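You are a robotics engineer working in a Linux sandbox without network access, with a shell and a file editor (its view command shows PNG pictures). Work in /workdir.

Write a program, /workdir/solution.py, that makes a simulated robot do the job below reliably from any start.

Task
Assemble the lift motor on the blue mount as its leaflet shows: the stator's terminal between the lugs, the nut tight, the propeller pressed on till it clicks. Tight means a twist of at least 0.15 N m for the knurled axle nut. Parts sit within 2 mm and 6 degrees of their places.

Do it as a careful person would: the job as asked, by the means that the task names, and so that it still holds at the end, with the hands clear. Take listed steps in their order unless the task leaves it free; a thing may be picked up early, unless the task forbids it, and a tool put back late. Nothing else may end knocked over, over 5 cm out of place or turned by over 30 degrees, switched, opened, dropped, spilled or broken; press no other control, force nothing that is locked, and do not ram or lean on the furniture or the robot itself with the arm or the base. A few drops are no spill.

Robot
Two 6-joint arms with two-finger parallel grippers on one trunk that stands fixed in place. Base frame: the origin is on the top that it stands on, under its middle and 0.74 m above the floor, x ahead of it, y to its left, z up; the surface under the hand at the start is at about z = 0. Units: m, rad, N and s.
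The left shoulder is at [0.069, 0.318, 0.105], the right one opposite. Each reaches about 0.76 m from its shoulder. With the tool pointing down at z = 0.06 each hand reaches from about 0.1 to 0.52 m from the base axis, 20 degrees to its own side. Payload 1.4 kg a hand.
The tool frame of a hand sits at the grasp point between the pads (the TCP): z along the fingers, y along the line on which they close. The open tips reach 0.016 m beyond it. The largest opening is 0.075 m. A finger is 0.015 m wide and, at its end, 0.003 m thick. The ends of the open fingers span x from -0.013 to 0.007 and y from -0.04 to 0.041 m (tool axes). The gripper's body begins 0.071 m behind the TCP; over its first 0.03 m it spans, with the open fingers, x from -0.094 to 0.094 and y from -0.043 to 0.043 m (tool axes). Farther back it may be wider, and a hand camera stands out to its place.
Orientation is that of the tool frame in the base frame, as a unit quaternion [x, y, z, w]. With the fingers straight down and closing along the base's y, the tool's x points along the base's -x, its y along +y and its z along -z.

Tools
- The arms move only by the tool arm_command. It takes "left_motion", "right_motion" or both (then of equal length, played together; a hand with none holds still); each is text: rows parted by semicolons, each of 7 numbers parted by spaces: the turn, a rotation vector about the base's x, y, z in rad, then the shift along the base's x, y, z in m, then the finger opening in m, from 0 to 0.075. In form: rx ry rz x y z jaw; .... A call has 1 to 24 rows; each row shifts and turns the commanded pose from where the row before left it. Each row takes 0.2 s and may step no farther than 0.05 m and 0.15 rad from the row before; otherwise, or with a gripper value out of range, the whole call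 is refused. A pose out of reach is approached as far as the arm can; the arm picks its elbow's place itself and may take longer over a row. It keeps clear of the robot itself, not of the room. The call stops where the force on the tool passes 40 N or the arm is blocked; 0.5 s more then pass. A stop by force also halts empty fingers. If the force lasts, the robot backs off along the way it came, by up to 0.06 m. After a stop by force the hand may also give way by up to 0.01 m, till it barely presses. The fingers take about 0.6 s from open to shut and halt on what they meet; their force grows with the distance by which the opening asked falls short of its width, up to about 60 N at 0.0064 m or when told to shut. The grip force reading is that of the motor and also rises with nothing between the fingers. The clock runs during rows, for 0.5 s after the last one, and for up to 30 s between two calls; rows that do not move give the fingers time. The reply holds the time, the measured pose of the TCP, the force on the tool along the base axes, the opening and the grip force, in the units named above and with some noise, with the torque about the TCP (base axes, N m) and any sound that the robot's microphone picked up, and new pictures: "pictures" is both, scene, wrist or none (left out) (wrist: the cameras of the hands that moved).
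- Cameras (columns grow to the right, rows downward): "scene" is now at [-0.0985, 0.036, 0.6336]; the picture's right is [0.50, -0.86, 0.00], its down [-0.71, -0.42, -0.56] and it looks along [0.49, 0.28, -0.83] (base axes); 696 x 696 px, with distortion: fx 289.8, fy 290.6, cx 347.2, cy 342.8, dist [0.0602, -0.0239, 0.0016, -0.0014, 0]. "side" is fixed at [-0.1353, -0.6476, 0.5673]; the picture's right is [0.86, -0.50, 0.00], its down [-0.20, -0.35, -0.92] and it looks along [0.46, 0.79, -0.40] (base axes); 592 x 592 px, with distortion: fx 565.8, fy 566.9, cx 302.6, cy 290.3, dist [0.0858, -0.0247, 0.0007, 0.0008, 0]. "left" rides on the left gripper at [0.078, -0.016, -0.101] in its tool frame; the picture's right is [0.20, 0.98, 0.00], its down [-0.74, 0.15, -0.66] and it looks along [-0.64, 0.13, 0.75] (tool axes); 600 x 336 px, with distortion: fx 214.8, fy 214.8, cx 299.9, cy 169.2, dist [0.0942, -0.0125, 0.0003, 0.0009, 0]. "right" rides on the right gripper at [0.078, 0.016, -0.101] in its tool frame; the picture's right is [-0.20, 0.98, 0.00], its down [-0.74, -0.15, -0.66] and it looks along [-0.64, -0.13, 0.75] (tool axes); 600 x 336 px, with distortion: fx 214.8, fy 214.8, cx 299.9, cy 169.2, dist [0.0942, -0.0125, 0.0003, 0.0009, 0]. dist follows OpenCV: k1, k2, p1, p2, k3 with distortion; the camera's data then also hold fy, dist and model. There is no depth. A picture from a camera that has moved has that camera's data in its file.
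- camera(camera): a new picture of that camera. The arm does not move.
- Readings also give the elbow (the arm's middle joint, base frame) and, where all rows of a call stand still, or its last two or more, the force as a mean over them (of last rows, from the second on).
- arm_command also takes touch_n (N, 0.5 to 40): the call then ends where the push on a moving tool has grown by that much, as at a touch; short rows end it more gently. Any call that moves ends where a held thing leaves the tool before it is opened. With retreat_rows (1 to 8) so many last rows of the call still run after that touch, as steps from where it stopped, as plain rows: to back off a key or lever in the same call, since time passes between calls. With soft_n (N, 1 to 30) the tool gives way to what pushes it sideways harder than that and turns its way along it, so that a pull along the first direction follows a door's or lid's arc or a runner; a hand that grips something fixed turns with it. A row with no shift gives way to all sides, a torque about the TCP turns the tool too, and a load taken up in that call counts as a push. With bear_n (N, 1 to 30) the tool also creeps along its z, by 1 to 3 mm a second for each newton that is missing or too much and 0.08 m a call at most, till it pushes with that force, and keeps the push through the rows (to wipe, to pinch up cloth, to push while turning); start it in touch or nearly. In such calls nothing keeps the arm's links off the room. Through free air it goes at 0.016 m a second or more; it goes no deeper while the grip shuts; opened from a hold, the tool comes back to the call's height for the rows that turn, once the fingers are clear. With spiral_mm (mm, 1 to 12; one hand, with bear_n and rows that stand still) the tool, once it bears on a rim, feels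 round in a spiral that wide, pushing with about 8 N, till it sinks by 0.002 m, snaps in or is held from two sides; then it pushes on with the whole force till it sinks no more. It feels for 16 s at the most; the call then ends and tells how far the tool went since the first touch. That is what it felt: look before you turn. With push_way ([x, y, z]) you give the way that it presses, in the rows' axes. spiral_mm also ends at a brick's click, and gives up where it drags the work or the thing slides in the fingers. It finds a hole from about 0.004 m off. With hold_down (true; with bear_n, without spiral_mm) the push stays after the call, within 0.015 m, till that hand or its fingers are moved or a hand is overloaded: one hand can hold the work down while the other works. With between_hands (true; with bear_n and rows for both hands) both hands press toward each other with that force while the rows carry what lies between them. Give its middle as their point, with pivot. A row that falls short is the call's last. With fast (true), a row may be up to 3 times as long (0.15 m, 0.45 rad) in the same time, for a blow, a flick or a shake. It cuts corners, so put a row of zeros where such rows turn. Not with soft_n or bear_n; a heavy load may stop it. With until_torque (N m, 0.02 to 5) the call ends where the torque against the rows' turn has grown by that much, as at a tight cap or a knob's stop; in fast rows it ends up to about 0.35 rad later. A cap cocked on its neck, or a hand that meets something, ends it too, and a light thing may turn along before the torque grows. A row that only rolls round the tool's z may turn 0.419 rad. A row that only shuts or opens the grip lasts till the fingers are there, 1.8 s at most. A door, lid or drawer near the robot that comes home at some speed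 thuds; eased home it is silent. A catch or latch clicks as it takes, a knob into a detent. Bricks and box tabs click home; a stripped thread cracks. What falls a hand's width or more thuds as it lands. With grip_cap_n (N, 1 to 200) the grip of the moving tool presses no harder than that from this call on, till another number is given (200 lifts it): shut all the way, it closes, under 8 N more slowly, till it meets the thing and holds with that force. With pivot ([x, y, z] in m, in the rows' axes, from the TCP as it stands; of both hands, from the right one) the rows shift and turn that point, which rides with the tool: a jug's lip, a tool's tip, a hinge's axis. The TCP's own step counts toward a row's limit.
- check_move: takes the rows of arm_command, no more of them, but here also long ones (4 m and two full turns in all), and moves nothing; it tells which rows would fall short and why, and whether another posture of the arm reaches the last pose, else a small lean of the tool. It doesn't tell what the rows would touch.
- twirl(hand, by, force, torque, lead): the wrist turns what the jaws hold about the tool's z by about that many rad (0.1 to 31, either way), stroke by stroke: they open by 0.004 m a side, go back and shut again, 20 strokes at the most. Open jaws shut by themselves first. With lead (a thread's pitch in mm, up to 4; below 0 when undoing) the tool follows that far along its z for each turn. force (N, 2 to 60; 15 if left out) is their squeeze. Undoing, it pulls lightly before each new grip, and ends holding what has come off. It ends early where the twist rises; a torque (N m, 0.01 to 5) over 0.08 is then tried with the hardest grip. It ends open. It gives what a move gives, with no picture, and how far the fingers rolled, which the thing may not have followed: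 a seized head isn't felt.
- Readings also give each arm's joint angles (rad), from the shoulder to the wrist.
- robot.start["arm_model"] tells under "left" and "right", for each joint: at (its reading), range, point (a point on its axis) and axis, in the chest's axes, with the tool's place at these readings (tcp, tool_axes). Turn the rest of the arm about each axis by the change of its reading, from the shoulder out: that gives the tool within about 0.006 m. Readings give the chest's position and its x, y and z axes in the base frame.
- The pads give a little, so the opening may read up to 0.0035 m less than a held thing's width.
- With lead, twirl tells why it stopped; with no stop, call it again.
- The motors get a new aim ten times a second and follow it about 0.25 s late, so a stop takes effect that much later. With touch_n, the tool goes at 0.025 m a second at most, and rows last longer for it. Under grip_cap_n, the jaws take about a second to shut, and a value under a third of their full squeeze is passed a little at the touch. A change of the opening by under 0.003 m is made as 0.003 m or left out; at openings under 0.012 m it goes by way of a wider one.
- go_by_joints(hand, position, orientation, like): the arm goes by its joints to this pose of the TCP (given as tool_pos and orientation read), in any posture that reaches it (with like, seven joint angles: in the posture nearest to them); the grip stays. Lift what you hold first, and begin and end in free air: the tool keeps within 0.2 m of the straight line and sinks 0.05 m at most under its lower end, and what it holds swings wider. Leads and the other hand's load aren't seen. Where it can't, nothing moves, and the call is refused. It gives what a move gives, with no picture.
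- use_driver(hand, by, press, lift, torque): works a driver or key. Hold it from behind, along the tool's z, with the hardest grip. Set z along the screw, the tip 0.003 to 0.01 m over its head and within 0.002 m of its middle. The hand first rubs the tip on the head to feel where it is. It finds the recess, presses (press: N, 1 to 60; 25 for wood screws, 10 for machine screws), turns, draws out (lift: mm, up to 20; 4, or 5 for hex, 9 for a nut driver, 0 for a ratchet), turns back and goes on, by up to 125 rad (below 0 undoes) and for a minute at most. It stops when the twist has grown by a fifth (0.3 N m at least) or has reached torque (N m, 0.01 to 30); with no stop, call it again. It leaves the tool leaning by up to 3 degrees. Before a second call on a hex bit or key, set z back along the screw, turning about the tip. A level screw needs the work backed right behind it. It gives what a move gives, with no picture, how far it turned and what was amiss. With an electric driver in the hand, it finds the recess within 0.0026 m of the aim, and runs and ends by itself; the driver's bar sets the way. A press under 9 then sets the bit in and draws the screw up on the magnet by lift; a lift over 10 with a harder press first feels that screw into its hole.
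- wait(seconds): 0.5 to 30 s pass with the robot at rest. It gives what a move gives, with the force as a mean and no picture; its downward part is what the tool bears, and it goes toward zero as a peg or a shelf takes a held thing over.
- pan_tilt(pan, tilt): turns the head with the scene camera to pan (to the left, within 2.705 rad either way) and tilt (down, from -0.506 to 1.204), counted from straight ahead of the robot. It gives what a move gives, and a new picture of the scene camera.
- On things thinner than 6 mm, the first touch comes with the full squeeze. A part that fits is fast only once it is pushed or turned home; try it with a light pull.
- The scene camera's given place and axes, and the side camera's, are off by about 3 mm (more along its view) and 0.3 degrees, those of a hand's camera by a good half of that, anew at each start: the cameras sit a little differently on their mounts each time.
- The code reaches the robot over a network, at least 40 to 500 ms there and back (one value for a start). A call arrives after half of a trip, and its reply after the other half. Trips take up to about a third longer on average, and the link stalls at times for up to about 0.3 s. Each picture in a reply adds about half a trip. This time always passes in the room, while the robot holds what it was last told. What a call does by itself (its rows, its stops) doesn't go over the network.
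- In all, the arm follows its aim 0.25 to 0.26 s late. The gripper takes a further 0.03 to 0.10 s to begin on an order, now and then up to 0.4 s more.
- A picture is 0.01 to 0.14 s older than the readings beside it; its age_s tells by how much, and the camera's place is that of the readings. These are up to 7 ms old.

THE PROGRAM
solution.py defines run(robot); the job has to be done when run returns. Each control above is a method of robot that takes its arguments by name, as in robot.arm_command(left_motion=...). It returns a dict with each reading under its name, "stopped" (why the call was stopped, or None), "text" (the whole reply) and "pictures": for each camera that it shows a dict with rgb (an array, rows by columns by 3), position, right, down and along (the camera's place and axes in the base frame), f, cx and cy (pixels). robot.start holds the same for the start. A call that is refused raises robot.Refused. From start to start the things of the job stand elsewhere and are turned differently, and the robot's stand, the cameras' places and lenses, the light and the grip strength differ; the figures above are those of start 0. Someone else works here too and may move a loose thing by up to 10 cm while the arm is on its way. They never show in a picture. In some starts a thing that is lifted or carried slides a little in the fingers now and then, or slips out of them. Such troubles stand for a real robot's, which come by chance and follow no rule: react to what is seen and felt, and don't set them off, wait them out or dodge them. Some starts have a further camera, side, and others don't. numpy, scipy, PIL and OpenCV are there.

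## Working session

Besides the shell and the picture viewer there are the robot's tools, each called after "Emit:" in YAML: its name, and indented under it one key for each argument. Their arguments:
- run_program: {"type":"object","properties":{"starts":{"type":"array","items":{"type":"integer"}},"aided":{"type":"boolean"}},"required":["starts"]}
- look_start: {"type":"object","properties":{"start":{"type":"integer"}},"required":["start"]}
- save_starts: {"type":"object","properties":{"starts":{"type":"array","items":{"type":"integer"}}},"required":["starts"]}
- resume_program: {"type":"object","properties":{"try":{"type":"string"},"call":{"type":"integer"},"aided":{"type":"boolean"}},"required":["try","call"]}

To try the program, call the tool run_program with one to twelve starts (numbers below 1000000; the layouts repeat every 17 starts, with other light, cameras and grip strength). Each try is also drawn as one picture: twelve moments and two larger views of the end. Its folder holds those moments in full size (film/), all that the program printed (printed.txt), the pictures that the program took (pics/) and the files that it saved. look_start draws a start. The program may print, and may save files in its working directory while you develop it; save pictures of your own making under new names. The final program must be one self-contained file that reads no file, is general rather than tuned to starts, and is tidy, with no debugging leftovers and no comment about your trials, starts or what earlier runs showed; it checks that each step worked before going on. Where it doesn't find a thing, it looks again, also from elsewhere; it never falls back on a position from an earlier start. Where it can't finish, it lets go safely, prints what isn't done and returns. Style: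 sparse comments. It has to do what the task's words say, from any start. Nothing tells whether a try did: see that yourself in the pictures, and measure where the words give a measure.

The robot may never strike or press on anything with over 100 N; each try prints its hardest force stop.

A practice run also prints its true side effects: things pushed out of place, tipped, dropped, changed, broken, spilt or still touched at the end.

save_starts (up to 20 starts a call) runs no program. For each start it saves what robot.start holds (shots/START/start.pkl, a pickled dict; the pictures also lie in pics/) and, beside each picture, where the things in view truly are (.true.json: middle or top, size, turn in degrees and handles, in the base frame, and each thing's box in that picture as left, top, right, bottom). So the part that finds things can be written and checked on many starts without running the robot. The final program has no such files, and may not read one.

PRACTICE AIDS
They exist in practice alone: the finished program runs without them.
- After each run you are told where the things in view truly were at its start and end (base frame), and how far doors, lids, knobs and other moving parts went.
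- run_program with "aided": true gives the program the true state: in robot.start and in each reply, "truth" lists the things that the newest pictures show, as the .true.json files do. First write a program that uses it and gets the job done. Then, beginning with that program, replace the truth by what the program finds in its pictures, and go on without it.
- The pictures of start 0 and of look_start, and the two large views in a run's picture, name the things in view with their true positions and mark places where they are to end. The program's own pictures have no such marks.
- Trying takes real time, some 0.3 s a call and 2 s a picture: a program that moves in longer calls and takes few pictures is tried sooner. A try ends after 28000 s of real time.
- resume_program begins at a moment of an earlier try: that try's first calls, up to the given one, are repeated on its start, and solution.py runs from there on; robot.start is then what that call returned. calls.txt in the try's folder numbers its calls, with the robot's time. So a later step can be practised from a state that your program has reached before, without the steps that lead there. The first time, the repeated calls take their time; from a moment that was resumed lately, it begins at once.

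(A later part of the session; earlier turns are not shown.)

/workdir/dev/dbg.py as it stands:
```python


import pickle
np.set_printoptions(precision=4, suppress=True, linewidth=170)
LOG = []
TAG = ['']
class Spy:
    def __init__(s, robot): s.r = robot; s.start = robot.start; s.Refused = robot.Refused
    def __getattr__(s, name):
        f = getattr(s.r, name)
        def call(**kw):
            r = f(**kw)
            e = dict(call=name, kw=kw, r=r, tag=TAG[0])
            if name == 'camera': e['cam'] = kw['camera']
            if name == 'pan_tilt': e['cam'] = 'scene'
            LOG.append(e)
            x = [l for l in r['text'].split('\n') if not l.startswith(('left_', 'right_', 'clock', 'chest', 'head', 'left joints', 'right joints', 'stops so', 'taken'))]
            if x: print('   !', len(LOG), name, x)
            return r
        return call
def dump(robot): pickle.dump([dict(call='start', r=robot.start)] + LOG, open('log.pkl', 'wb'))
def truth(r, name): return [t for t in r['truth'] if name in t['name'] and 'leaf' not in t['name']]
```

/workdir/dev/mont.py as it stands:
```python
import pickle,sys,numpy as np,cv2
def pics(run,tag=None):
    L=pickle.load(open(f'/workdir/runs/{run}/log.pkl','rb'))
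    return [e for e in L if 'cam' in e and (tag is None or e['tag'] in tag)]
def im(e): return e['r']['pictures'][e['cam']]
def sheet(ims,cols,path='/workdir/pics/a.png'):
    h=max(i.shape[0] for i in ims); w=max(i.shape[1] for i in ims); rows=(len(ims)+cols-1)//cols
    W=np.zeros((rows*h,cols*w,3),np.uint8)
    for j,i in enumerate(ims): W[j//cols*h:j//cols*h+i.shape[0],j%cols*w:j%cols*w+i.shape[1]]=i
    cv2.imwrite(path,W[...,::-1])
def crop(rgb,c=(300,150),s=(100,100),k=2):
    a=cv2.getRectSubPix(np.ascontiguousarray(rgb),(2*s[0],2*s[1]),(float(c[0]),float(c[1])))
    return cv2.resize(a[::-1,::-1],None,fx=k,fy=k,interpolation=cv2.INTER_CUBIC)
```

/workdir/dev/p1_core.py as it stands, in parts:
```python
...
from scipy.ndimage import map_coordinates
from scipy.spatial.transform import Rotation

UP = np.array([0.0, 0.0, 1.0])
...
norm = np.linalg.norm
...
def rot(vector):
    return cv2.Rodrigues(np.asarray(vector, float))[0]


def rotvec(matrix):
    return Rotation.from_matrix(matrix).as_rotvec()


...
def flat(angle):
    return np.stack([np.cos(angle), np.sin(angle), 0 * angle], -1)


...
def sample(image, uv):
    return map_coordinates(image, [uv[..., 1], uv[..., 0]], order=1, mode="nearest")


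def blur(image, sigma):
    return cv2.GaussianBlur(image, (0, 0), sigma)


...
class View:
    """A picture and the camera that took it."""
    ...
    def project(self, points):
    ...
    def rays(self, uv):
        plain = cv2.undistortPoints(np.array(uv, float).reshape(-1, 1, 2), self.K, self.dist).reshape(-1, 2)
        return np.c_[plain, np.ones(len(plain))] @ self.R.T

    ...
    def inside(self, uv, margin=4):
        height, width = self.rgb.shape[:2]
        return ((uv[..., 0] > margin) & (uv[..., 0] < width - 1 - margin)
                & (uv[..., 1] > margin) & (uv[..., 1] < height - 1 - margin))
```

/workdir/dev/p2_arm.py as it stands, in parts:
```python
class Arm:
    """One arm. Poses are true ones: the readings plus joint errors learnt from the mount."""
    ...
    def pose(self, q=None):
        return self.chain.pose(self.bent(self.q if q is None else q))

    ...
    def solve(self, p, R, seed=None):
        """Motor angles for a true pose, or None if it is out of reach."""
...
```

```bash
cd /workdir/dev; cat > p3_vis.py <<'EOF'


def tint(view, name):
    """A colour feature of the picture, white-balanced on its grey parts."""
    if "rgb" not in view.cache:
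        rgb = view.rgb.astype(np.float32)
        pixels = rgb[::4, ::4].reshape(-1, 3)
        level = pixels.mean(1)
        pale = pixels[(level > np.percentile(level, 45)) & (np.ptp(pixels, axis=1) < 0.3 * level)]
        pale = pale if len(pale) > 200 else pixels
        cast = np.median(pale / pale.mean(1, keepdims=True), axis=0)
        view.cache["rgb"] = rgb / (cast * np.percentile(pale.mean(1), 30))
    if name not in view.cache:
        r, g, b = np.moveaxis(blur(view.cache["rgb"], 0.6), 2, 0)
        level = (r + g + b) / 3
        view.cache[name] = {
            "light": lambda: level,
            "blue": lambda: b - r,
            "red": lambda: r - (g + b) / 2,
            "yellow": lambda: (r + g) / 2 - b,
            "green": lambda: g - r,
        }[name]()
    return view.cache[name]


def normals(view, points, tangents, outwards):
    uv = view.project(points)
    along = view.project(points + tangents * 1e-4) - uv
    across = np.c_[along[:, 1], -along[:, 0]] / (norm(along, axis=1)[:, None] + 1e-12)
    side = (across * (view.project(points + outwards * 1e-4) - uv)).sum(1)
    return uv, across * np.where(side < 0, -1, 1)[:, None]


def seek_edges(image, uv, across, reach):
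    """The steepest fall of the image along each normal: its place and its height."""
    steps = np.arange(-reach - 1, reach + 1.01, 0.25)
    profile = sample(image, uv[:, None] + steps[None, :, None] * across[:, None])
    fall = profile[:, :-8] - profile[:, 8:]
    best = fall.argmax(1)
    rows, k = np.arange(len(uv)), np.clip(best, 1, fall.shape[1] - 2)
    a, b, c = fall[rows, k - 1], fall[rows, k], fall[rows, k + 1]
    offset = steps[4 + k] + 0.25 * np.clip((a - c) / np.minimum(2 * (a - 2 * b + c), -1e-9), -1, 1)
    return uv + offset[:, None] * across, np.where(best == k, b, 0)


def refine(residuals, x, prior, spread, scale, rounds=3):
    """Robust Gauss-Newton. Returns the estimate, the information in the data, and the residuals."""
    weight = np.diag(1 / np.asarray(spread) ** 2)
    for _ in range(rounds):
        r = residuals(x)
        J = np.array([(residuals(x + d) - r) / 1e-5 for d in np.eye(len(x)) * 1e-5]).T
        w = 1 / (1 + (r / scale) ** 2) ** 2 / (2 * scale) ** 2
        information = J.T @ (J * w[:, None])
        x = x - np.linalg.solve(information + weight, J.T @ (r * w) + weight @ (x - prior))
    return x, information, residuals(x)


class Mount:
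    """The blue mount. Heights are above the bench."""
    HALF, PLATE_NEAR, PLATE_FAR = 0.050, 0.003, 0.0054
    SCREW, SCREW_TOP = 0.040, 0.01055
    FLANGE_R, FLANGE = 0.03115, 0.0301
    TIP = 0.0702

    def __init__(self, centre, yaw):
        self.centre, self.yaw = np.array([centre[0], centre[1], 0.0]), yaw

    def outline(self, eye):
        """Points on the borders of the blue area, with the way out of it."""
        points, outwards = [], []
        for way in flat(self.yaw + np.arange(4) * np.pi / 2):
            z = self.PLATE_NEAR if (eye - self.centre) @ way > self.HALF else self.PLATE_FAR
            for s in np.linspace(-0.04, 0.04, 27):
                points.append(way * self.HALF + np.cross(UP, way) * s + UP * z)
                outwards.append(way)
        for way in flat(self.yaw + np.radians(np.arange(-148, 149, 4))):
            points.append(way * self.FLANGE_R + UP * self.FLANGE)
            outwards.append(-way)
        return np.array(points) + self.centre, np.array(outwards)

    def screws(self):
        corners = flat(self.yaw + np.pi / 4 + np.arange(4) * np.pi / 2)
        return self.centre + corners * self.SCREW * np.sqrt(2) + UP * self.SCREW_TOP

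    def align(self, view, reach):
        """Turn the view so that the plate's outline lies roughly on the blue area."""
        blue = np.clip(tint(view, "blue") / (tint(view, "light") + 0.1) / 0.6, 0, 1)
        mask = np.full(blue.shape, 0, np.float32)
        corners = self.centre + flat(self.yaw + np.pi / 4 + np.arange(4) * np.pi / 2) * self.HALF * np.sqrt(2)
        rim = np.concatenate([np.linspace(corners[i - 1], corners[i], 6) for i in range(4)]) + UP * self.PLATE_FAR
        flange = self.centre + flat(np.arange(0, 6.28, 0.2)) * self.FLANGE_R + UP * self.FLANGE
        cv2.fillPoly(mask, [view.project(rim).round().astype(np.int32)], 1.0)
        cv2.fillPoly(mask, [view.project(flange).round().astype(np.int32)], 0.0)
        padded = cv2.copyMakeBorder(blue.astype(np.float32) - 0.3, *[reach] * 4, cv2.BORDER_CONSTANT, value=0)
        dv, du = np.unravel_index(cv2.matchTemplate(padded, mask, cv2.TM_CCORR).argmax(), (2 * reach + 1,) * 2)
        uv = view.project(self.centre)
        seen, aimed = view.rays([uv + [du - reach, dv - reach], uv])
        view.R = rot(np.cross(seen / norm(seen), aimed / norm(aimed))) @ view.R

    def track(self, view, shift, turn):
        """Correct the view's pose against the mount, from a guess good to `shift` and `turn`."""
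        pivot, t0, R0 = self.centre + UP * self.TIP, view.t.copy(), view.R.copy()

        def place(x):
            view.R, view.t = rot(x[3:]) @ R0, pivot + x[:3] + rot(x[3:]) @ (t0 - pivot)

        self.align(view, int(np.clip(2000 * shift + 300 * turn, 8, 60)))
        x = np.r_[0.0, 0.0, 0.0, rotvec(view.R @ R0.T)]
        x[:3] = t0 - pivot - rot(x[3:]) @ (t0 - pivot)
        blue, light = tint(view, "blue"), tint(view, "light")
        pits = blur(light, 2.0) - blur(light, 0.5)
        grid = np.stack(np.meshgrid(*[np.arange(-2, 2.01, 0.2)] * 2), -1).reshape(-1, 2)
        for reach in (10, 6, 3, 2, 1.5):
            place(x)
            points, outwards = self.outline(view.t)
            uv, across = normals(view, points, np.cross(UP, outwards), outwards)
            found, fall = seek_edges(blue, uv, across, reach)
            beyond = found + 3 * across
            good = (view.inside(uv) & (fall > 0.16) & (sample(light, beyond) > 0.5)
                    & (np.abs(sample(blue, beyond)) < 0.2))
            heads, seen = [], []
            for screw in self.screws() if reach < 3 else []:
                near = view.project(screw) + grid
                depth = map_coordinates(pits, near.T[::-1], order=3, prefilter=False, mode="nearest")
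                if view.inside(near[0], 8) and depth.max() > 0.06 and np.abs(grid[depth.argmax()]).max() < 1.9:
                    heads.append(screw)
                    seen.append(near[depth.argmax()])

            def residuals(x):
                place(x)
                edges = ((view.project(points[good]) - found[good]) * across[good]).sum(1)
                dots = (view.project(np.reshape(heads, (-1, 3))) - np.reshape(seen, (-1, 2))).ravel()
                return np.r_[edges, dots, dots, dots, dots]

            x, information, r = refine(residuals, x, np.zeros(6), [shift] * 3 + [turn] * 3, max(0.5, reach / 4))
        view.information, view.pivot = information, pivot
        view.support = int((np.abs(r[:good.sum()]) < 0.6).sum())
        view.debug = (found[good], np.reshape(seen, (-1, 2)), r)
        return view.support >= 35
EOF
cat > lib.py <<'EOF'
import pickle,sys,time
exec(''.join(open('/workdir/dev/'+f).read() for f in sorted(__import__('os').listdir('/workdir/dev')) if f.startswith('p') and f[1].isdigit()))
from mont import sheet,crop
np.set_printoptions(precision=3, suppress=True, linewidth=190)
def load(run): return pickle.load(open(f'/workdir/runs/{run}/log.pkl','rb'))
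class Fake:
    def __init__(s,start): s.start=start
def views(L,tags=None,cams=('left','right')):
    arms={s:Arm(Fake(L[0]['r']),s) for s in ('left','right')}; out=[]
    for i,e in enumerate(L):
        if 'left_joint angles' in e['r']:
            for a in arms.values(): a.reply=e['r']
        if e.get('cam') in cams and (tags is None or any(e['tag'].startswith(t) for t in tags)):
            v=View(e['r']['pictures'][e['cam']]); v.side=e['cam']; v.tag=e['tag']; v.i=i; v.e=e
            if v.side in arms:
                A=arms[v.side]; tR=v.R@A.lens_R.T; v.q=A.chain.solve(v.t-tR@A.lens_t,tR,A.q); v.gap=A.gap
            out.append(v)
    return arms,out
def draw(v,pts,c=None,s=(90,90),k=2,cols=((255,255,0),(255,0,255),(0,255,0),(255,128,0))):
    c=np.array((300,120) if c is None else c,float); I=np.ascontiguousarray(crop(v.rgb,c,s,k))
    for P,col in zip(pts,cols):
        for u in np.reshape(P,(-1,2)):
            w=(c-u+np.array(s))*k-0.5
            if np.abs(w).max()<5000: cv2.circle(I,(int(w[0]*16),int(w[1]*16)),10,col,-1,cv2.LINE_AA,4)
    return I
EOF
cat > /tmp/t.py <<'EOF'
import sys; sys.path.insert(0,'/workdir/dev')
from lib import *
ims=[]; data=[]
for run,M in (('006_start8',(0.365,0.05)),('006_start2',(0.315,0.297))):
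    arms,V=views(load(run),['mount','far']); m=Mount(M,0)
    for v in V:
        t0,R0=v.t.copy(),v.R.copy(); t=time.time(); ok=m.track(v,0.015,0.08); p=arms[v.side].chain.pose(v.q)[0]
        sd=np.sqrt(np.diag(np.linalg.inv(v.information+np.eye(6))))
        print(run,v.side,v.tag,ok,v.support,len(v.debug[1]),'%.2f'%np.median(abs(v.debug[2])),((v.t+v.R@R0.T@(p-t0)-p)*1000).round(1),np.degrees(rotvec(v.R@R0.T)).round(2),'sd',(sd[:3]*1000).round(1),np.degrees(sd[3:]).round(2),'%.2f'%(time.time()-t))
        ims.append(draw(v,[v.project(m.outline(v.t)[0]),v.debug[0],v.debug[1]],v.project(m.centre+[0,0,.02]),(70,70),1.4))
        v.cache={}; v.run=run; data.append(v)
sheet(ims,8)
EOF
python3 /tmp/t.py
```

```text
006_start8 left mount True 148 3 0.16 [ -4.5 -12.9  -1.3] [-2.48 -3.8   2.57] sd [0.3 0.3 0.4] [0.29 0.34 0.2 ] 0.05
006_start8 left mount True 156 3 0.11 [ -2.6 -10.4   0.1] [-2.01 -3.97  2.39] sd [0.4 0.3 0.4] [0.29 0.32 0.21] 0.05
006_start8 left mount True 161 3 0.09 [-3.3 -8.5  0.9] [-1.97 -4.44  2.4 ] sd [0.4 0.3 0.4] [0.27 0.33 0.21] 0.04
006_start8 left mount True 98 2 0.14 [ -2.4 -11.2   3.3] [-2.77 -3.44  2.82] sd [0.5 0.4 0.5] [0.32 0.44 0.27] 0.04
006_start8 left mount True 119 2 0.12 [ -6.3 -13.7  -0.8] [-2.75 -3.66  2.83] sd [0.4 0.5 0.5] [0.4  0.36 0.3 ] 0.04
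006_start8 left mount True 119 2 0.12 [ -7.8 -13.1   0.6] [-2.74 -3.43  3.01] sd [0.4 0.4 0.4] [0.37 0.36 0.21] 0.04
006_start8 left far True 76 1 0.15 [ -3.4 -10.8   8.2] [-4.03 -2.56  2.48] sd [3.5 1.9 2.7] [0.91 0.77 0.79] 0.04
006_start8 left far True 88 1 0.21 [ -4.6 -11.7   8.4] [-2.78 -2.91  2.44] sd [1.6 0.8 1.9] [0.81 0.83 0.75] 0.04
006_start8 left far True 124 2 0.21 [ -2.8 -13.1   1.7] [-2.42 -3.19  2.62] sd [0.6 0.5 0.8] [0.42 0.6  0.42] 0.04
006_start8 left far True 83 0 0.13 [-1.4 -2.9  4.5] [-0.5  -3.86  2.52] sd [1.1 2.1 1.4] [2.52 1.02 0.73] 0.04
006_start8 left far True 81 1 0.18 [-10.9 -16.5   1.6] [-4.53 -2.14  2.44] sd [2.  0.8 1.6] [0.64 1.17 0.74] 0.05
006_start8 left far False 13 0 0.09 [3.9 4.6 2. ] [-1.28 -0.3   3.23] sd [ 376.4 1000.   929.8] [53.3  57.12 21.04] 0.04
006_start8 right mount True 131 3 0.16 [-3.6 -0.3 -0.9] [ 0.24  1.56 -0.5 ] sd [0.4 0.3 0.4] [0.26 0.36 0.24] 0.05
006_start8 right mount True 126 2 0.16 [-3.7 -2.9 -2.2] [-0.    1.25 -0.79] sd [0.3 0.2 0.5] [0.3  0.28 0.26] 0.05
006_start8 right mount True 143 3 0.16 [-3.8 -4.2 -2.2] [ 0.13  1.11 -1.17] sd [0.3 0.2 0.4] [0.27 0.32 0.22] 0.04
006_start8 right mount True 125 3 0.15 [-4.3  0.2 -1.2] [ 0.26  1.57 -0.17] sd [0.4 0.3 0.4] [0.25 0.35 0.23] 0.04
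006_start8 right mount True 145 1 0.16 [-2.8 -0.1 -0.5] [ 0.28  1.05 -0.55] sd [0.4 0.3 0.4] [0.3  0.35 0.28] 0.04
006_start8 right mount True 160 2 0.16 [-2.3  0.   0.1] [ 0.17  0.6  -0.59] sd [0.4 0.3 0.4] [0.31 0.38 0.24] 0.05
006_start8 right far True 77 0 0.13 [-2.8  1.7 -3.9] [0.86 0.44 0.29] sd [5.8 6.2 3.9] [0.91 0.88 1.44] 0.04
006_start8 right far True 74 0 0.11 [-6.2  0.   0.2] [ 0.54  1.   -0.45] sd [3.3 3.4 3.2] [0.9  0.84 1.05] 0.04
006_start8 right far True 79 0 0.14 [-3.6 -0.8  1.4] [ 0.22  1.12 -0.66] sd [1.4 1.4 2.3] [0.9  0.88 0.72] 0.04
006_start8 right far True 90 0 0.20 [-7.3  2.5 -5. ] [-1.23  0.03 -1.31] sd [2.8 0.7 1.6] [0.76 1.21 0.87] 0.04
006_start8 right far True 58 0 0.14 [-8.2  2.2  3.4] [ 0.75  0.39 -1.34] sd [12.  38.1 27.3] [35.2  16.47 24.91] 0.04
006_start2 left mount True 158 3 0.14 [-2.4 -1.4  1.7] [ 0.54 -1.53 -1.47] sd [0.4 0.3 0.4] [0.31 0.35 0.21] 0.05
006_start2 left mount True 163 3 0.10 [-4.6 -2.8  2.2] [ 0.25 -1.3  -2.03] sd [0.4 0.3 0.4] [0.27 0.34 0.21] 0.05
006_start2 left mount True 147 3 0.14 [-5.4 -4.5  2.5] [ 0.04 -1.39 -2.02] sd [0.4 0.3 0.5] [0.3  0.32 0.22] 0.05
006_start2 left mount True 111 2 0.13 [-2.9  0.   3.1] [ 0.98 -1.09 -1.3 ] sd [0.5 0.3 0.5] [0.29 0.37 0.26] 0.04
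006_start2 left mount True 112 3 0.06 [-0.5 -2.9  1.9] [ 0.47 -1.89 -1.43] sd [0.5 0.5 0.4] [0.43 0.44 0.23] 0.04
006_start2 left mount True 119 2 0.16 [ 0.8 -4.   2.1] [ 0.15 -1.98 -1.58] sd [0.5 0.5 0.5] [0.43 0.4  0.29] 0.04
006_start2 left far True 129 3 0.18 [-1.5 -0.7  2.9] [ 0.08 -1.1  -2.09] sd [0.7 0.5 0.7] [0.42 0.52 0.36] 0.04
006_start2 left far True 161 3 0.15 [-1.3 -1.1  1.6] [ 0.41 -1.35 -1.69] sd [0.5 0.5 0.5] [0.4  0.47 0.25] 0.04
006_start2 left far True 123 2 0.14 [-1.3 -2.6  1.6] [ 0.49 -1.37 -1.95] sd [0.5 0.4 0.6] [0.39 0.46 0.28] 0.05
006_start2 left far True 104 2 0.10 [-0.  -1.8  2. ] [ 0.4  -1.54 -1.63] sd [0.7 0.7 0.8] [0.77 0.59 0.35] 0.04
006_start2 left far True 88 1 0.17 [-4.1  0.5  2.9] [-0.9  -0.56 -2.24] sd [0.8 1.2 1.2] [1.12 0.77 0.59] 0.04
```

View /workdir/pics/a.png

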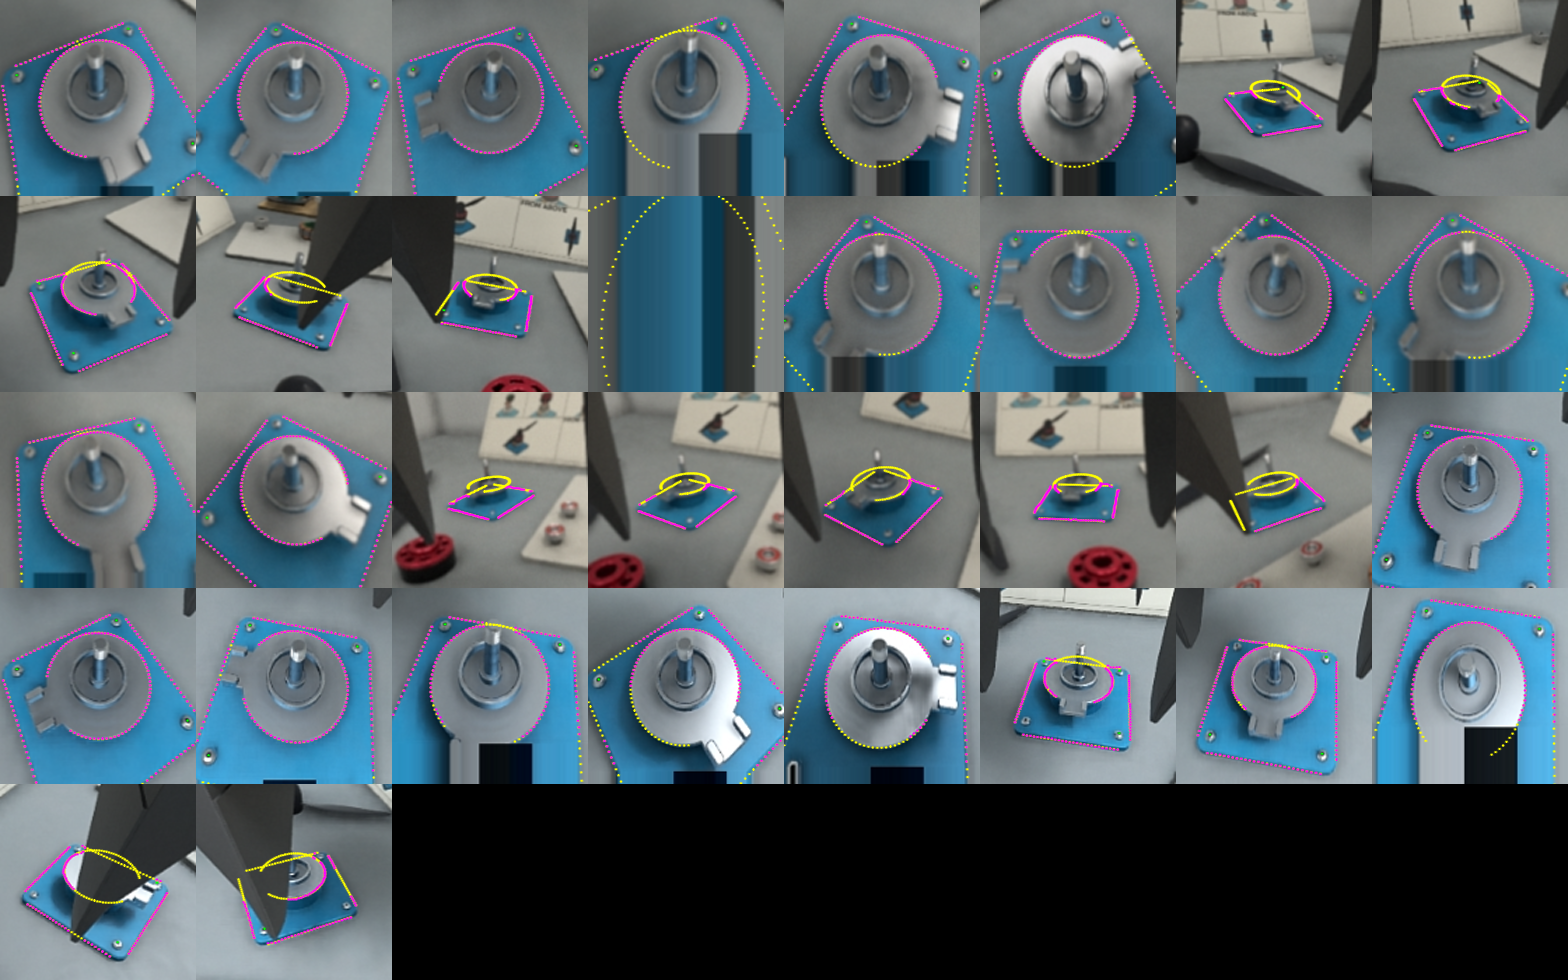

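```bash
cd /workdir/dev; cat > /tmp/t.py <<'EOF'
import sys; sys.path.insert(0,'/workdir/dev')
from lib import *
def tip(light,uv):
    patch=cv2.getRectSubPix(light,(41,41),tuple(map(float,np.round(uv+[0,6]))))
    big=cv2.resize(patch,None,fx=5,fy=5,interpolation=cv2.INTER_CUBIC)
    dark=np.percentile(big[-50:],15); bright=np.median(big[:50])
    n,lab,st,c=cv2.connectedComponentsWithStats((big<(dark+bright)/2).astype(np.uint8))
    k=np.bincount(lab[-1][lab[-1]>0]).argmax(); v,u=np.nonzero(lab==k)
    return np.round(uv+[0,6])+(np.c_[u,v][:600].mean(0)-102)/5, bright/dark
for side in ('left','right'):
  T=[]
  for i in range(17):
    s=pickle.load(open(f'/workdir/shots/{i}/start.pkl','rb')); A=Arm(Fake(s),side); v=View(s['pictures'][side]); v.t=A.lens_t; v.R=A.lens_R
    L=v.rgb.astype(np.float32).max(2)
    r=[tip(L,v.project(np.array([0.005,y,0.016]))) for y in (-0.0385,0.0385)]
    T.append(np.r_[r[0][0],r[1][0],r[0][1],r[1][1]])
  T=np.array(T); print(T.round(1)[:17 if side=='left' else 6]); m=np.median(T,0)[:4].reshape(2,2); print(A.lens_t)
  for y in (0.0375,0.0385,0.0395):
    d=v.rays(m); print(y,v.t+d*((np.array([-y,y])-v.t[1])/d[:,1])[:,None]); 
  print((v.t+d*((0.014-v.t[2])/d[:,2])[:,None])*1000)
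arms,V=views(load('006_start8'),['finger'])
cv2.imwrite('/workdir/pics/a.png',cv2.resize(V[0].rgb[::-1,::-1],None,fx=2,fy=2,interpolation=cv2.INTER_CUBIC)[...,::-1])
EOF
python3 /tmp/t.py
```

```text
[[221.2 114.5 356.4 149.5   2.6   2.6]
 [239.7 125.4 363.4 147.3   2.9   2.1]
 [234.2 125.4 357.6 147.    3.    2.2]
 [238.8 126.9 361.9 148.6   3.2   2.4]
 [237.2 123.8 361.5 146.    3.1   2.3]
 [237.3 125.6 361.6 147.4   3.6   3.4]
 [237.5 127.8 358.7 148.7   2.9   2.2]
 [232.  125.9 358.4 148.    2.9   2.3]
 [233.8 124.2 360.4 146.6   3.1   2.2]
 [234.9 123.4 358.9 145.9   2.3   2.4]
 [241.  128.7 359.9 149.5   2.8   2.3]
 [239.5 125.9 363.1 147.2   2.2   3.2]
 [235.8 125.6 358.7 147.1   3.1   2. ]
 [238.  124.8 362.9 146.6   2.8   2.3]
 [237.6 125.  359.6 146.8   3.3   2.4]
 [235.3 126.4 360.2 148.4   3.1   2.2]
 [236.4 127.4 358.9 149.2   2.3   2.3]]
[ 0.077 -0.016 -0.102]
0.0375 [[ 0.012 -0.037  0.003]
 [ 0.007  0.037  0.012]]
0.0385 [[ 0.009 -0.038  0.008]
 [ 0.005  0.038  0.014]]
0.0395 [[ 0.006 -0.04   0.013]
 [ 0.004  0.04   0.016]]
[[  5.267 -39.772  14.   ]
 [  5.183  38.594  14.   ]]
[[237.2 146.  359.9 123.8   3.4   2.3]
 [235.8 146.7 361.7 131.6   3.6   2. ]
 [241.8 149.  360.4 127.5   4.4   2.2]
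 [241.2 140.8 361.9 126.5   3.7   2.3]
 [232.4 141.4 360.7 124.8   3.6   1.9]
 [240.3 149.2 362.4 126.9   3.1   2.7]]
[ 0.078  0.016 -0.1  ]
0.0375 [[ 0.009 -0.038  0.011]
 [ 0.01   0.037  0.008]]
0.0385 [[ 0.008 -0.039  0.013]
 [ 0.007  0.038  0.013]]
0.0395 [[ 0.007 -0.04   0.015]
 [ 0.004  0.039  0.018]]
[[  7.252 -38.929  14.   ]
 [  6.96   38.627  14.   ]]
```

View /workdir/pics/a.png

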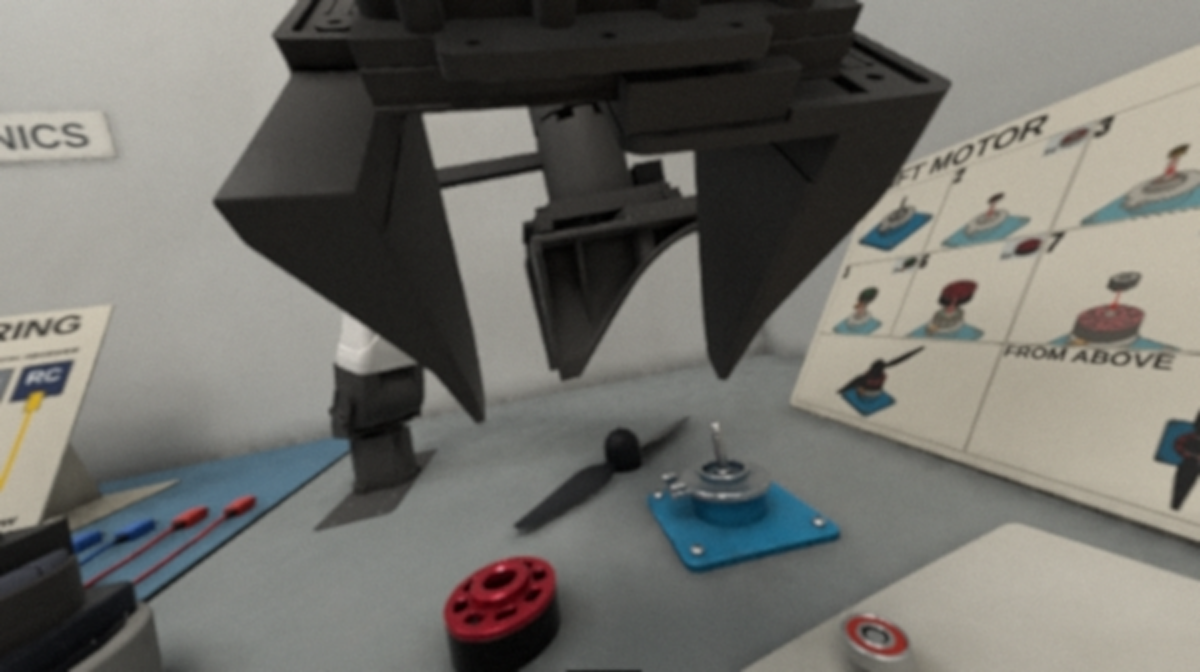

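```bash
cd /workdir/dev
cat > p4_cal.py <<'EOF'


def seat_camera(arm, views):
    """Where the hand camera really sits, from where it shows the open fingertips."""
    light = np.percentile([tint(view, "light") for view in views], 70, axis=0).astype(np.float32)
    probe = View.__new__(View)
    probe.K, probe.dist, probe.R, probe.t = views[0].K, views[0].dist, arm.lens_R, arm.lens_t
    tips = np.array([[0.006, -0.0389, 0.014], [0.006, 0.0389, 0.014]])
    seen = []
    for uv in np.round(probe.project(tips) + [0, 6]):
        patch = cv2.resize(cv2.getRectSubPix(light, (41, 41), tuple(uv)), None, fx=5, fy=5,
                           interpolation=cv2.INTER_CUBIC)
        dark, bright = np.percentile(patch[-50:], 15), np.median(patch[:50])
        labels = cv2.connectedComponents((patch < (dark + bright) / 2).astype(np.uint8))[1]
        if bright < 1.5 * dark or not labels[-1].any():
            return False
        rows, columns = np.nonzero(labels == np.bincount(labels[-1][labels[-1] > 0]).argmax())
        seen.append(uv + (np.c_[columns, rows][:600].mean(0) - 102) / 5)

    def residuals(shift):
        probe.t = arm.lens_t + shift
        return (probe.project(tips) - seen).ravel()

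    shift, _, r = refine(residuals, np.zeros(3), np.zeros(3), [0.003] * 3, 3.0)
    shift, _, r = refine(residuals, shift, np.zeros(3), [0.003] * 3, 0.3 + np.abs(r).max())
    if norm(shift) > 0.009 or np.abs(r).max() > 1.5:
        return False
    arm.lens_shift = shift
    return True
EOF
cat > /tmp/t.py <<'EOF'
import sys; sys.path.insert(0,'/workdir/dev')
from lib import *
from scipy.optimize import least_squares
L4=pickle.load(open('/workdir/runs/004_start1/log.pkl','rb')); s1=pickle.load(open('/workdir/shots/1/start.pkl','rb'))
L4=[dict(r=s1)]+L4
for run,L,M,side in (('4',L4,(0.365,0.05),'left'),('8',load('006_start8'),(0.365,0.05),'left'),('8',load('006_start8'),(0.365,0.05),'right'),('2',load('006_start2'),(0.315,0.297),'left')):
    arms,V=views(L,['mount','far']); m=Mount(M,0); A=arms[side]; V=[v for v in V if v.side==side]
    print(seat_camera(A,V[:4]),A.lens_shift*1000)
    V=[v for v in V if m.track(v,0.015,0.08) and v.support>60]
    W=[np.linalg.cholesky(np.linalg.inv(np.linalg.inv(v.information+np.eye(6))+np.diag([0.0005]*3+[0.003]*3)**2)).T for v in V]
    def miss(x):
        A.offsets=x[:6]; A.flex=np.r_[0,x[6:9],0,0]; out=[]
        for v in V:
            p,R=A.pose(v.q); t=p+R@(A.lens_t+A.lens_shift+x[13:16]); R=R@A.lens_R
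            Rm=rot(x[12]*UP); vt=m.centre+x[9:12]+Rm@(v.t-m.centre); vR=Rm@v.R
            dR=R@vR.T; out.append(np.r_[t+dR@(v.pivot-vt)-v.pivot,rotvec(dR)])
        return np.array(out)
    for fl,ls in ((1e-6,1e-6),(0.005,1e-6),(0.005,0.002)):
        sp=np.array([0.03]*6+[fl,fl,fl*4]+[0.003,0.003,0.003,0.02]+[ls]*3)
        r=least_squares(lambda y:np.r_[np.concatenate([w@e for w,e in zip(W,miss(y*sp))]),y],np.zeros(16)); x=r.x*sp; sd=np.sqrt(np.diag(np.linalg.inv(r.jac.T@r.jac)))*sp
        print(run,side,len(V),'chi2 %.1f'%(2*r.cost),'off',(x[:6]*1000).round(),'flex',(x[6:9]*1000).round(1),(sd[6:9]*1000).round(1),'mount',(x[9:13]*1000).round(1),'lens',(x[13:]*1000).round(1),(sd[13:]*1000).round(1))
    e=miss(x); print('  rms',(np.sqrt((e[:6]**2).mean(0))*1000).round(1))
EOF
python3 /tmp/t.py
```

```text
True [ 0.041 -0.545  0.294]
4 left 11 chi2 134.9 off [ 15.   0.   6. -66.  -2.  72.] flex [ 0. -0. -0.] [0. 0. 0.] mount [13.5 -8.7 -3.1 -0.9] lens [-0. -0.  0.] [0. 0. 0.]
4 left 11 chi2 121.1 off [ 16. -25.  46. -75.  -2.  68.] flex [ 1.4 -3.3 -7.7] [0.9 3.6 5.4] mount [10.7 -6.7 -3.7 -6.6] lens [-0. -0.  0.] [0. 0. 0.]
4 left 11 chi2 70.0 off [ 15. -32.  19. -49.  -2.  61.] flex [ 1.7 -2.6  6.7] [1.  3.6 5.8] mount [  9.8  -6.4   3.4 -13.3] lens [-1.4 -1.2  0.5] [0.3 0.4 1. ]
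  rms [0.2 0.5 0.4 1.9 4.1 4.6]Traceback (most recent call last):
  File "/tmp/t.py", line 8, in <module>
    print(seat_camera(A,V[:4]),A.lens_shift*1000)
                               ^^^^^^^^^^^^
AttributeError: 'Arm' object has no attribute 'lens_shift'
```

```bash
cd /workdir/dev; cat > /tmp/t2.py <<'EOF'
import sys; sys.path.insert(0,'/workdir/dev')
from lib import *
ims=[]
for run,side in (('006_start8','left'),('006_start8','right'),('006_start2','left')):
    arms,V=views(load(run),['mount','far']); A=arms[side]; V=[v for v in V if v.side==side]
    print([ (seat_camera(A,V[i:i+3]), getattr(A,'lens_shift',np.zeros(3))*1000) for i in (0,3,6)],V[0].gap)
    light = np.percentile([tint(view, "light") for view in V[:4]], 70, axis=0).astype(np.float32)
    ims.append(cv2.resize(np.dstack([np.clip(light[100:190,200:400]*150,0,255).astype(np.uint8)]*3),None,fx=2.5,fy=2.5))
sheet(ims,3)
EOF
python3 /tmp/t2.py
```

```text
[(False, array([0., 0., 0.])), (False, array([0., 0., 0.])), (False, array([0., 0., 0.]))] 0.075
[(False, array([0., 0., 0.])), (True, array([-0.287,  1.114, -0.072])), (True, array([-0.203,  1.13 , -0.019]))] 0.075
[(False, array([0., 0., 0.])), (False, array([0., 0., 0.])), (False, array([0., 0., 0.]))] 0.075
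```

View /workdir/pics/a.png

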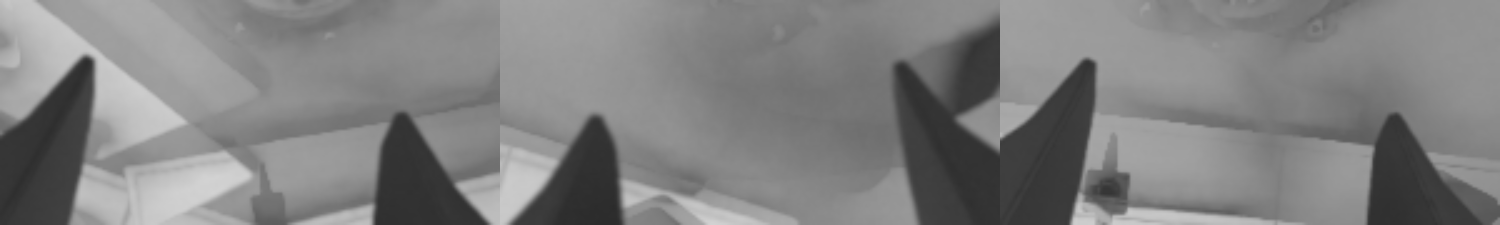

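```bash
cd /workdir/dev; sed -i 's/^    if norm(shift) > 0.009/    print(np.array(seen).ravel(),probe.project(tips).ravel(),shift*1000,r)\n&/' p4_cal.py; python3 /tmp/t2.py
```

```text
[233.666 124.513 360.295 146.746] [238.771 124.851 360.969 146.595] [0.01  0.273 0.009] [ 5.105  0.338  0.674 -0.151]
[233.697 124.251 360.265 147.238] [238.76  124.881 360.96  146.623] [0.024 0.276 0.022] [ 5.063  0.63   0.695 -0.615]
[233.781 124.418 360.343 146.879] [238.766 124.854 360.967 146.598] [0.01  0.275 0.013] [ 4.985  0.435  0.624 -0.281]
[(False, array([0., 0., 0.])), (False, array([0., 0., 0.])), (False, array([0., 0., 0.]))] 0.075
[237.839 148.026 363.744 126.1  ] [239.902 148.048 363.138 126.237] [-0.259 -0.011  0.112] [ 2.063  0.022 -0.605  0.138]
[237.669 147.975 360.44  126.467] [238.281 148.128 361.113 126.399] [-0.287  1.114 -0.072] [ 0.612  0.153  0.673 -0.068]
[237.76  148.185 360.521 126.669] [238.291 148.285 361.105 126.573] [-0.203  1.13  -0.019] [ 0.531  0.1    0.584 -0.096]
[(False, array([0., 0., 0.])), (True, array([-0.287,  1.114, -0.072])), (True, array([-0.203,  1.13 , -0.019]))] 0.075
[234.265 125.325 357.423 147.068] [237.255 125.611 359.665 147.505] [-0.057  0.676 -0.126] [2.99  0.287 2.242 0.436]
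[234.229 125.485 357.543 147.172] [237.266 125.686 359.666 147.572] [-0.02   0.665 -0.105] [3.037 0.201 2.123 0.399]
[234.26  125.426 357.633 147.1  ] [237.244 125.647 359.65  147.536] [-0.037  0.681 -0.118] [2.984 0.221 2.017 0.436]
[(False, array([0., 0., 0.])), (False, array([0., 0., 0.])), (False, array([0., 0., 0.]))] 0.075
```

```bash
cd /workdir/dev; python3 - <<'EOF'
s=open('p4_cal.py').read()
a=s.index('    shift, _, r = refine(residuals, np.zeros(3)'); b=s.index('    if norm(shift) > 0.009')
s=s[:a]+'''    shift = least_squares(lambda x: np.r_[residuals(x) / 0.4, x / 0.003], np.zeros(3), x_scale=0.001).x
    r = residuals(shift)
'''+s[b:]
open('p4_cal.py','w').write(s)
s=open('p1_core.py').read().replace("from scipy.spatial","from scipy.optimize import least_squares\nfrom scipy.spatial"); open('p1_core.py','w').write(s)
EOF
python3 /tmp/t2.py; python3 /tmp/t.py
```

```text
[(True, array([-1.902,  2.369,  3.595])), (True, array([-1.896,  2.366,  3.695])), (True, array([-1.895,  2.319,  3.584]))] 0.075
[(True, array([-1.817,  0.161,  2.383])), (True, array([-0.358,  1.494, -0.128])), (True, array([-0.249,  1.463, -0.054]))] 0.075
[(True, array([-0.156,  2.311,  0.164])), (True, array([-0.182,  2.286,  0.349])), (True, array([-0.251,  2.261,  0.374]))] 0.075
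True [-0.796 -0.819  1.688]
4 left 11 chi2 86.5 off [ 16.  -8.   9. -60.  -1.  69.] flex [ 0. -0. -0.] [0. 0. 0.] mount [12.1 -8.3 -1.8 -5.3] lens [-0. -0.  0.] [0. 0. 0.]
4 left 11 chi2 81.0 off [ 17. -30.  32. -61.  -1.  68.] flex [ 1.5 -2.7  1.6] [1.  3.6 5.3] mount [10.1 -6.6 -0.7 -7. ] lens [-0. -0.  0.] [0. 0. 0.]
4 left 11 chi2 69.5 off [ 15. -31.  18. -49.  -2.  61.] flex [ 1.7 -2.5  7.3] [1.  3.6 5.8] mount [  9.9  -6.4   3.1 -13.4] lens [-0.6 -0.9 -0.5] [0.3 0.4 1. ]
  rms [0.2 0.5 0.4 1.9 4.  4.6]
True [-1.874  2.369  3.531]
8 left 11 chi2 111.2 off [ 27.   4. -14. -65.   7.  47.] flex [ 0. -0. -0.] [0. 0. 0.] mount [ 13.9  -9.   -1.6 -25.6] lens [ 0. -0. -0.] [0. 0. 0.]
8 left 11 chi2 90.7 off [ 26. -27.  -6. -63.   7.  47.] flex [2.  1.5 2.4] [0.5 3.6 6.1] mount [ 11.4  -6.5   1.6 -24.8] lens [ 0. -0. -0.] [0. 0. 0.]
8 left 11 chi2 81.4 off [ 26. -24.  -3. -65.   7.  46.] flex [ 1.9  0.7 -0.4] [0.5 3.6 6.3] mount [ 11.2  -6.5   2.1 -25.2] lens [ 0.2 -0.6 -1.8] [0.3 0.2 1.5]
  rms [0.7 0.6 0.5 4.5 7.  4.3]Traceback (most recent call last):
  File "/tmp/t.py", line 8, in <module>
    print(seat_camera(A,V[:4]),A.lens_shift*1000)
                               ^^^^^^^^^^^^
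AttributeError: 'Arm' object has no attribute 'lens_shift'
```

```bash
cd /workdir/dev; sed -i 's/light = np.percentile(\[tint(view, "light") for view in views\], 70, axis=0).astype(np.float32)/light = np.minimum(np.max([tint(view, "light") for view in views], axis=0), 1.05)/' p4_cal.py; python3 /tmp/t2.py;  cat > /tmp/t.py <<'EOF'
import sys; sys.path.insert(0,'/workdir/dev')
from lib import *
L4=pickle.load(open('/workdir/runs/004_start1/log.pkl','rb')); s1=pickle.load(open('/workdir/shots/1/start.pkl','rb'))
L4=[dict(r=s1)]+L4
for run,L,M,side in (('4',L4,(0.365,0.05),'left'),('8',load('006_start8'),(0.365,0.05),'left'),('8',load('006_start8'),(0.365,0.05),'right'),('2',load('006_start2'),(0.315,0.297),'left')):
    arms,V=views(L,['mount','far']); m=Mount(M,0); A=arms[side]; V=[v for v in V if v.side==side]
    print(seat_camera(A,V[:6]),A.lens_shift*1000)
    V=[v for v in V if m.track(v,0.015,0.08) and v.support>60]
    W=[np.linalg.cholesky(np.linalg.inv(np.linalg.inv(v.information+np.eye(6))+np.diag([0.0005]*3+[0.003]*3)**2)).T for v in V]
    def miss(x):
        A.offsets=x[:6]; A.flex=np.r_[0,x[6:9],0,0]; out=[]
        for v in V:
            p,R=A.pose(v.q); t=p+R@(A.lens_t+A.lens_shift+x[13:16]); R=R@rot(x[18:21])@A.lens_R
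            Rm=rot(np.r_[x[16:18],x[12]]); vt=m.centre+x[9:12]+Rm@(v.t-m.centre); vR=Rm@v.R
            dR=R@vR.T; pv=m.centre+x[9:12]+Rm@(v.pivot-m.centre); out.append(np.r_[t+dR@(pv-vt)-pv,rotvec(dR)])
        return np.array(out)
    for fl,ls,ti,lr in ((1e-6,1e-6,1e-6,1e-6),(0.005,1e-6,1e-6,1e-6),(1e-6,1e-6,0.03,1e-6),(1e-6,0.005,1e-6,0.01),(0.005,0.005,0.03,0.01)):
        sp=np.array([0.04]*6+[fl,fl,fl*4]+[0.02,0.02,0.02,0.04]+[ls]*3+[ti]*2+[lr]*3)
        r=least_squares(lambda y:np.r_[np.concatenate([w@e for w,e in zip(W,miss(y*sp))]),y],np.zeros(21)); x=r.x*sp; sd=np.sqrt(np.diag(np.linalg.inv(r.jac.T@r.jac)))*sp
        x1=(x*1000).round(1)
        print(run,side,len(V),'chi2 %.1f'%(2*r.cost),'off',x1[:6].round(),'flex',x1[6:9],'mount',x1[9:13],'lens',x1[13:16],x1[18:],'tilt',x1[16:18])
    e=miss(x); print('  rms',(np.sqrt((e[:6]**2).mean(0))*1000).round(1))
EOF
python3 /tmp/t.py
```

```text
[(True, array([-1.902,  2.383,  3.756])), (True, array([-1.799,  2.355,  3.869])), (True, array([-1.916,  2.327,  3.606]))] 0.075
[(True, array([-0.358,  1.487, -0.089])), (True, array([-0.342,  1.478, -0.084])), (True, array([-0.216,  1.5  ,  0.152]))] 0.075
[(True, array([-0.156,  2.333,  0.205])), (True, array([-0.122,  2.277,  0.255])), (True, array([-0.229,  2.265,  0.378]))] 0.075
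True [-0.747 -0.828  1.669]
4 left 11 chi2 56.9 off [  9.  -0.  14. -73.  -1.  71.] flex [-0. -0. -0.] mount [15.6 -7.2 -5.9  3.8] lens [-0. -0.  0.] [ 0. -0.  0.] tilt [-0.  0.]
4 left 11 chi2 56.2 off [  9.   3.  26. -76.  -1.  70.] flex [-0.4 -2.3  0.1] mount [15.7 -7.1 -6.6  3.4] lens [-0. -0.  0.] [ 0. -0.  0.] tilt [-0.  0.]
4 left 11 chi2 42.1 off [  6.  -2.  12. -72. -16.  71.] flex [0. 0. 0.] mount [13.8 -9.7 -5.1  3.6] lens [-0. -0.  0.] [-0. -0.  0.] tilt [-13.7   9.6]
4 left 11 chi2 49.7 off [  6.  -4.  10. -66.  -2.  59.] flex [0. 0. 0.] mount [15.4 -6.3 -3.3 -2.8] lens [-0.5 -1.3 -0.1] [-0.5  1.1 -3. ] tilt [-0.  0.]
4 left 11 chi2 37.1 off [  6. -12.  -8. -47. -18.  67.] flex [ 1.  -0.  10.4] mount [11.7 -8.9  1.6  3. ] lens [-0.6 -1.  -0.5] [-0.9  0.2 -3.7] tilt [-13.   12.9]
  rms [0.3 0.5 0.1 2.  2.5 2.5]
True [-1.813  2.379  3.89 ]
8 left 11 chi2 75.5 off [ 16.   5.  -2. -78.   7.  46.] flex [0. 0. 0.] mount [ 17.4  -5.8  -5.4 -14.6] lens [ 0. -0. -0.] [0. 0. 0.] tilt [-0.  0.]
8 left 11 chi2 65.6 off [ 13. -18.  -7. -70.   7.  46.] flex [1.5 1.7 4.8] mount [ 16.2  -3.2  -1.  -11.7] lens [ 0. -0. -0.] [0. 0. 0.] tilt [-0.  0.]
8 left 11 chi2 65.7 off [ 13.  13.  -0. -81.   4.  46.] flex [ 0. -0.  0.] mount [ 17.   -5.1  -8.9 -13. ] lens [ 0. -0. -0.] [0. 0. 0.] tilt [-0.  11.8]
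8 left 11 chi2 51.6 off [ 10.   7.  -2. -78.   4.  41.] flex [ 0. -0. -0.] mount [ 17.4  -4.5  -3.2 -13.6] lens [ 1.2 -2.  -2.6] [-5.1 -5.7 -1.7] tilt [-0.  0.]
8 left 11 chi2 42.8 off [  8. -11.  -7. -64.   3.  42.] flex [ 1.2  0.2 -4.3] mount [ 15.5  -2.4   4.  -11.3] lens [ 0.2 -1.6 -5.3] [-3.  -2.4 -1.9] tilt [-3.5  5.1]
  rms [0.7 0.5 0.3 1.5 4.1 4.2]
True [-0.331  1.485 -0.101]
8 right 10 chi2 63.8 off [ -5.  12.   7.  -8. -22.  12.] flex [ 0. -0. -0.] mount [ 1.6  3.9 -5.9 -1.3] lens [ 0. -0. -0.] [0. 0. 0.] tilt [0. 0.]
8 right 10 chi2 55.8 off [ -8. -15.   4.  14. -21.  11.] flex [  1.1   0.1 -10.8] mount [-0.3 -0.5  2.3 -3.4] lens [ 0.  0. -0.] [0. 0. 0.] tilt [0. 0.]
8 right 10 chi2 42.7 off [ -8.  24.  -5.   4. -30.  15.] flex [ 0. -0. -0.] mount [-0.5  2.9 -8.  -5.4] lens [ 0. -0. -0.] [0. 0. 0.] tilt [-0. 19.]
8 right 10 chi2 52.4 off [ -5.  14.  12. -13. -23.  11.] flex [ 0. -0. -0.] mount [ 1.6  3.9 -7.6 -0.8] lens [ 0.9  0.8 -0.2] [ 3.8 -1.   0.4] tilt [0. 0.]
8 right 10 chi2 33.4 off [ -8.   5.  -4.   9. -28.  14.] flex [ 0.6  0.8 -5.5] mount [-1.1  1.4 -2.2 -5.3] lens [ 0.7 -0.3 -1.1] [-0.9 -1.7  1.1] tilt [ 4.9 13.8]
  rms [0.4 0.5 0.2 2.1 4.9 4.2]
True [-0.098  2.291  0.12 ]
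2 left 11 chi2 73.5 off [  6. -19.  32. -37.   3. -30.] flex [0. 0. 0.] mount [ 2.8  3.5 -6.  -4.5] lens [ 0. -0. -0.] [0. 0. 0.] tilt [-0.  0.]
2 left 11 chi2 55.1 off [  5. -40.  21. -19.   3. -30.] flex [ 3.2  0.2 19.1] mount [ 0.7  3.7 -1.1 -3.8] lens [ 0. -0. -0.] [0. 0. 0.] tilt [-0.  0.]
2 left 11 chi2 65.5 off [  3.  19.  26. -37.   0. -31.] flex [0. 0. 0.] mount [  1.    3.5 -13.3  -3.3] lens [ 0. -0. -0.] [0. 0. 0.] tilt [-4.  31.8]
2 left 11 chi2 51.7 off [  4. -14.  28. -37.  -1. -31.] flex [ 0. -0. -0.] mount [ 3.5  2.6 -0.6 -6.5] lens [ 0.4 -1.2 -5.5] [-5.1 -0.9  2.5] tilt [-0.  0.]
2 left 11 chi2 40.8 off [  2. -14.  20. -25.  -3. -32.] flex [2.5 0.4 7.6] mount [ 0.6  2.6 -2.9 -5.4] lens [-0.1 -1.1 -3.8] [-4.8  1.4  2.5] tilt [-3.3 17.4]
  rms [0.3 0.7 0.2 2.1 4.1 4.9]
```

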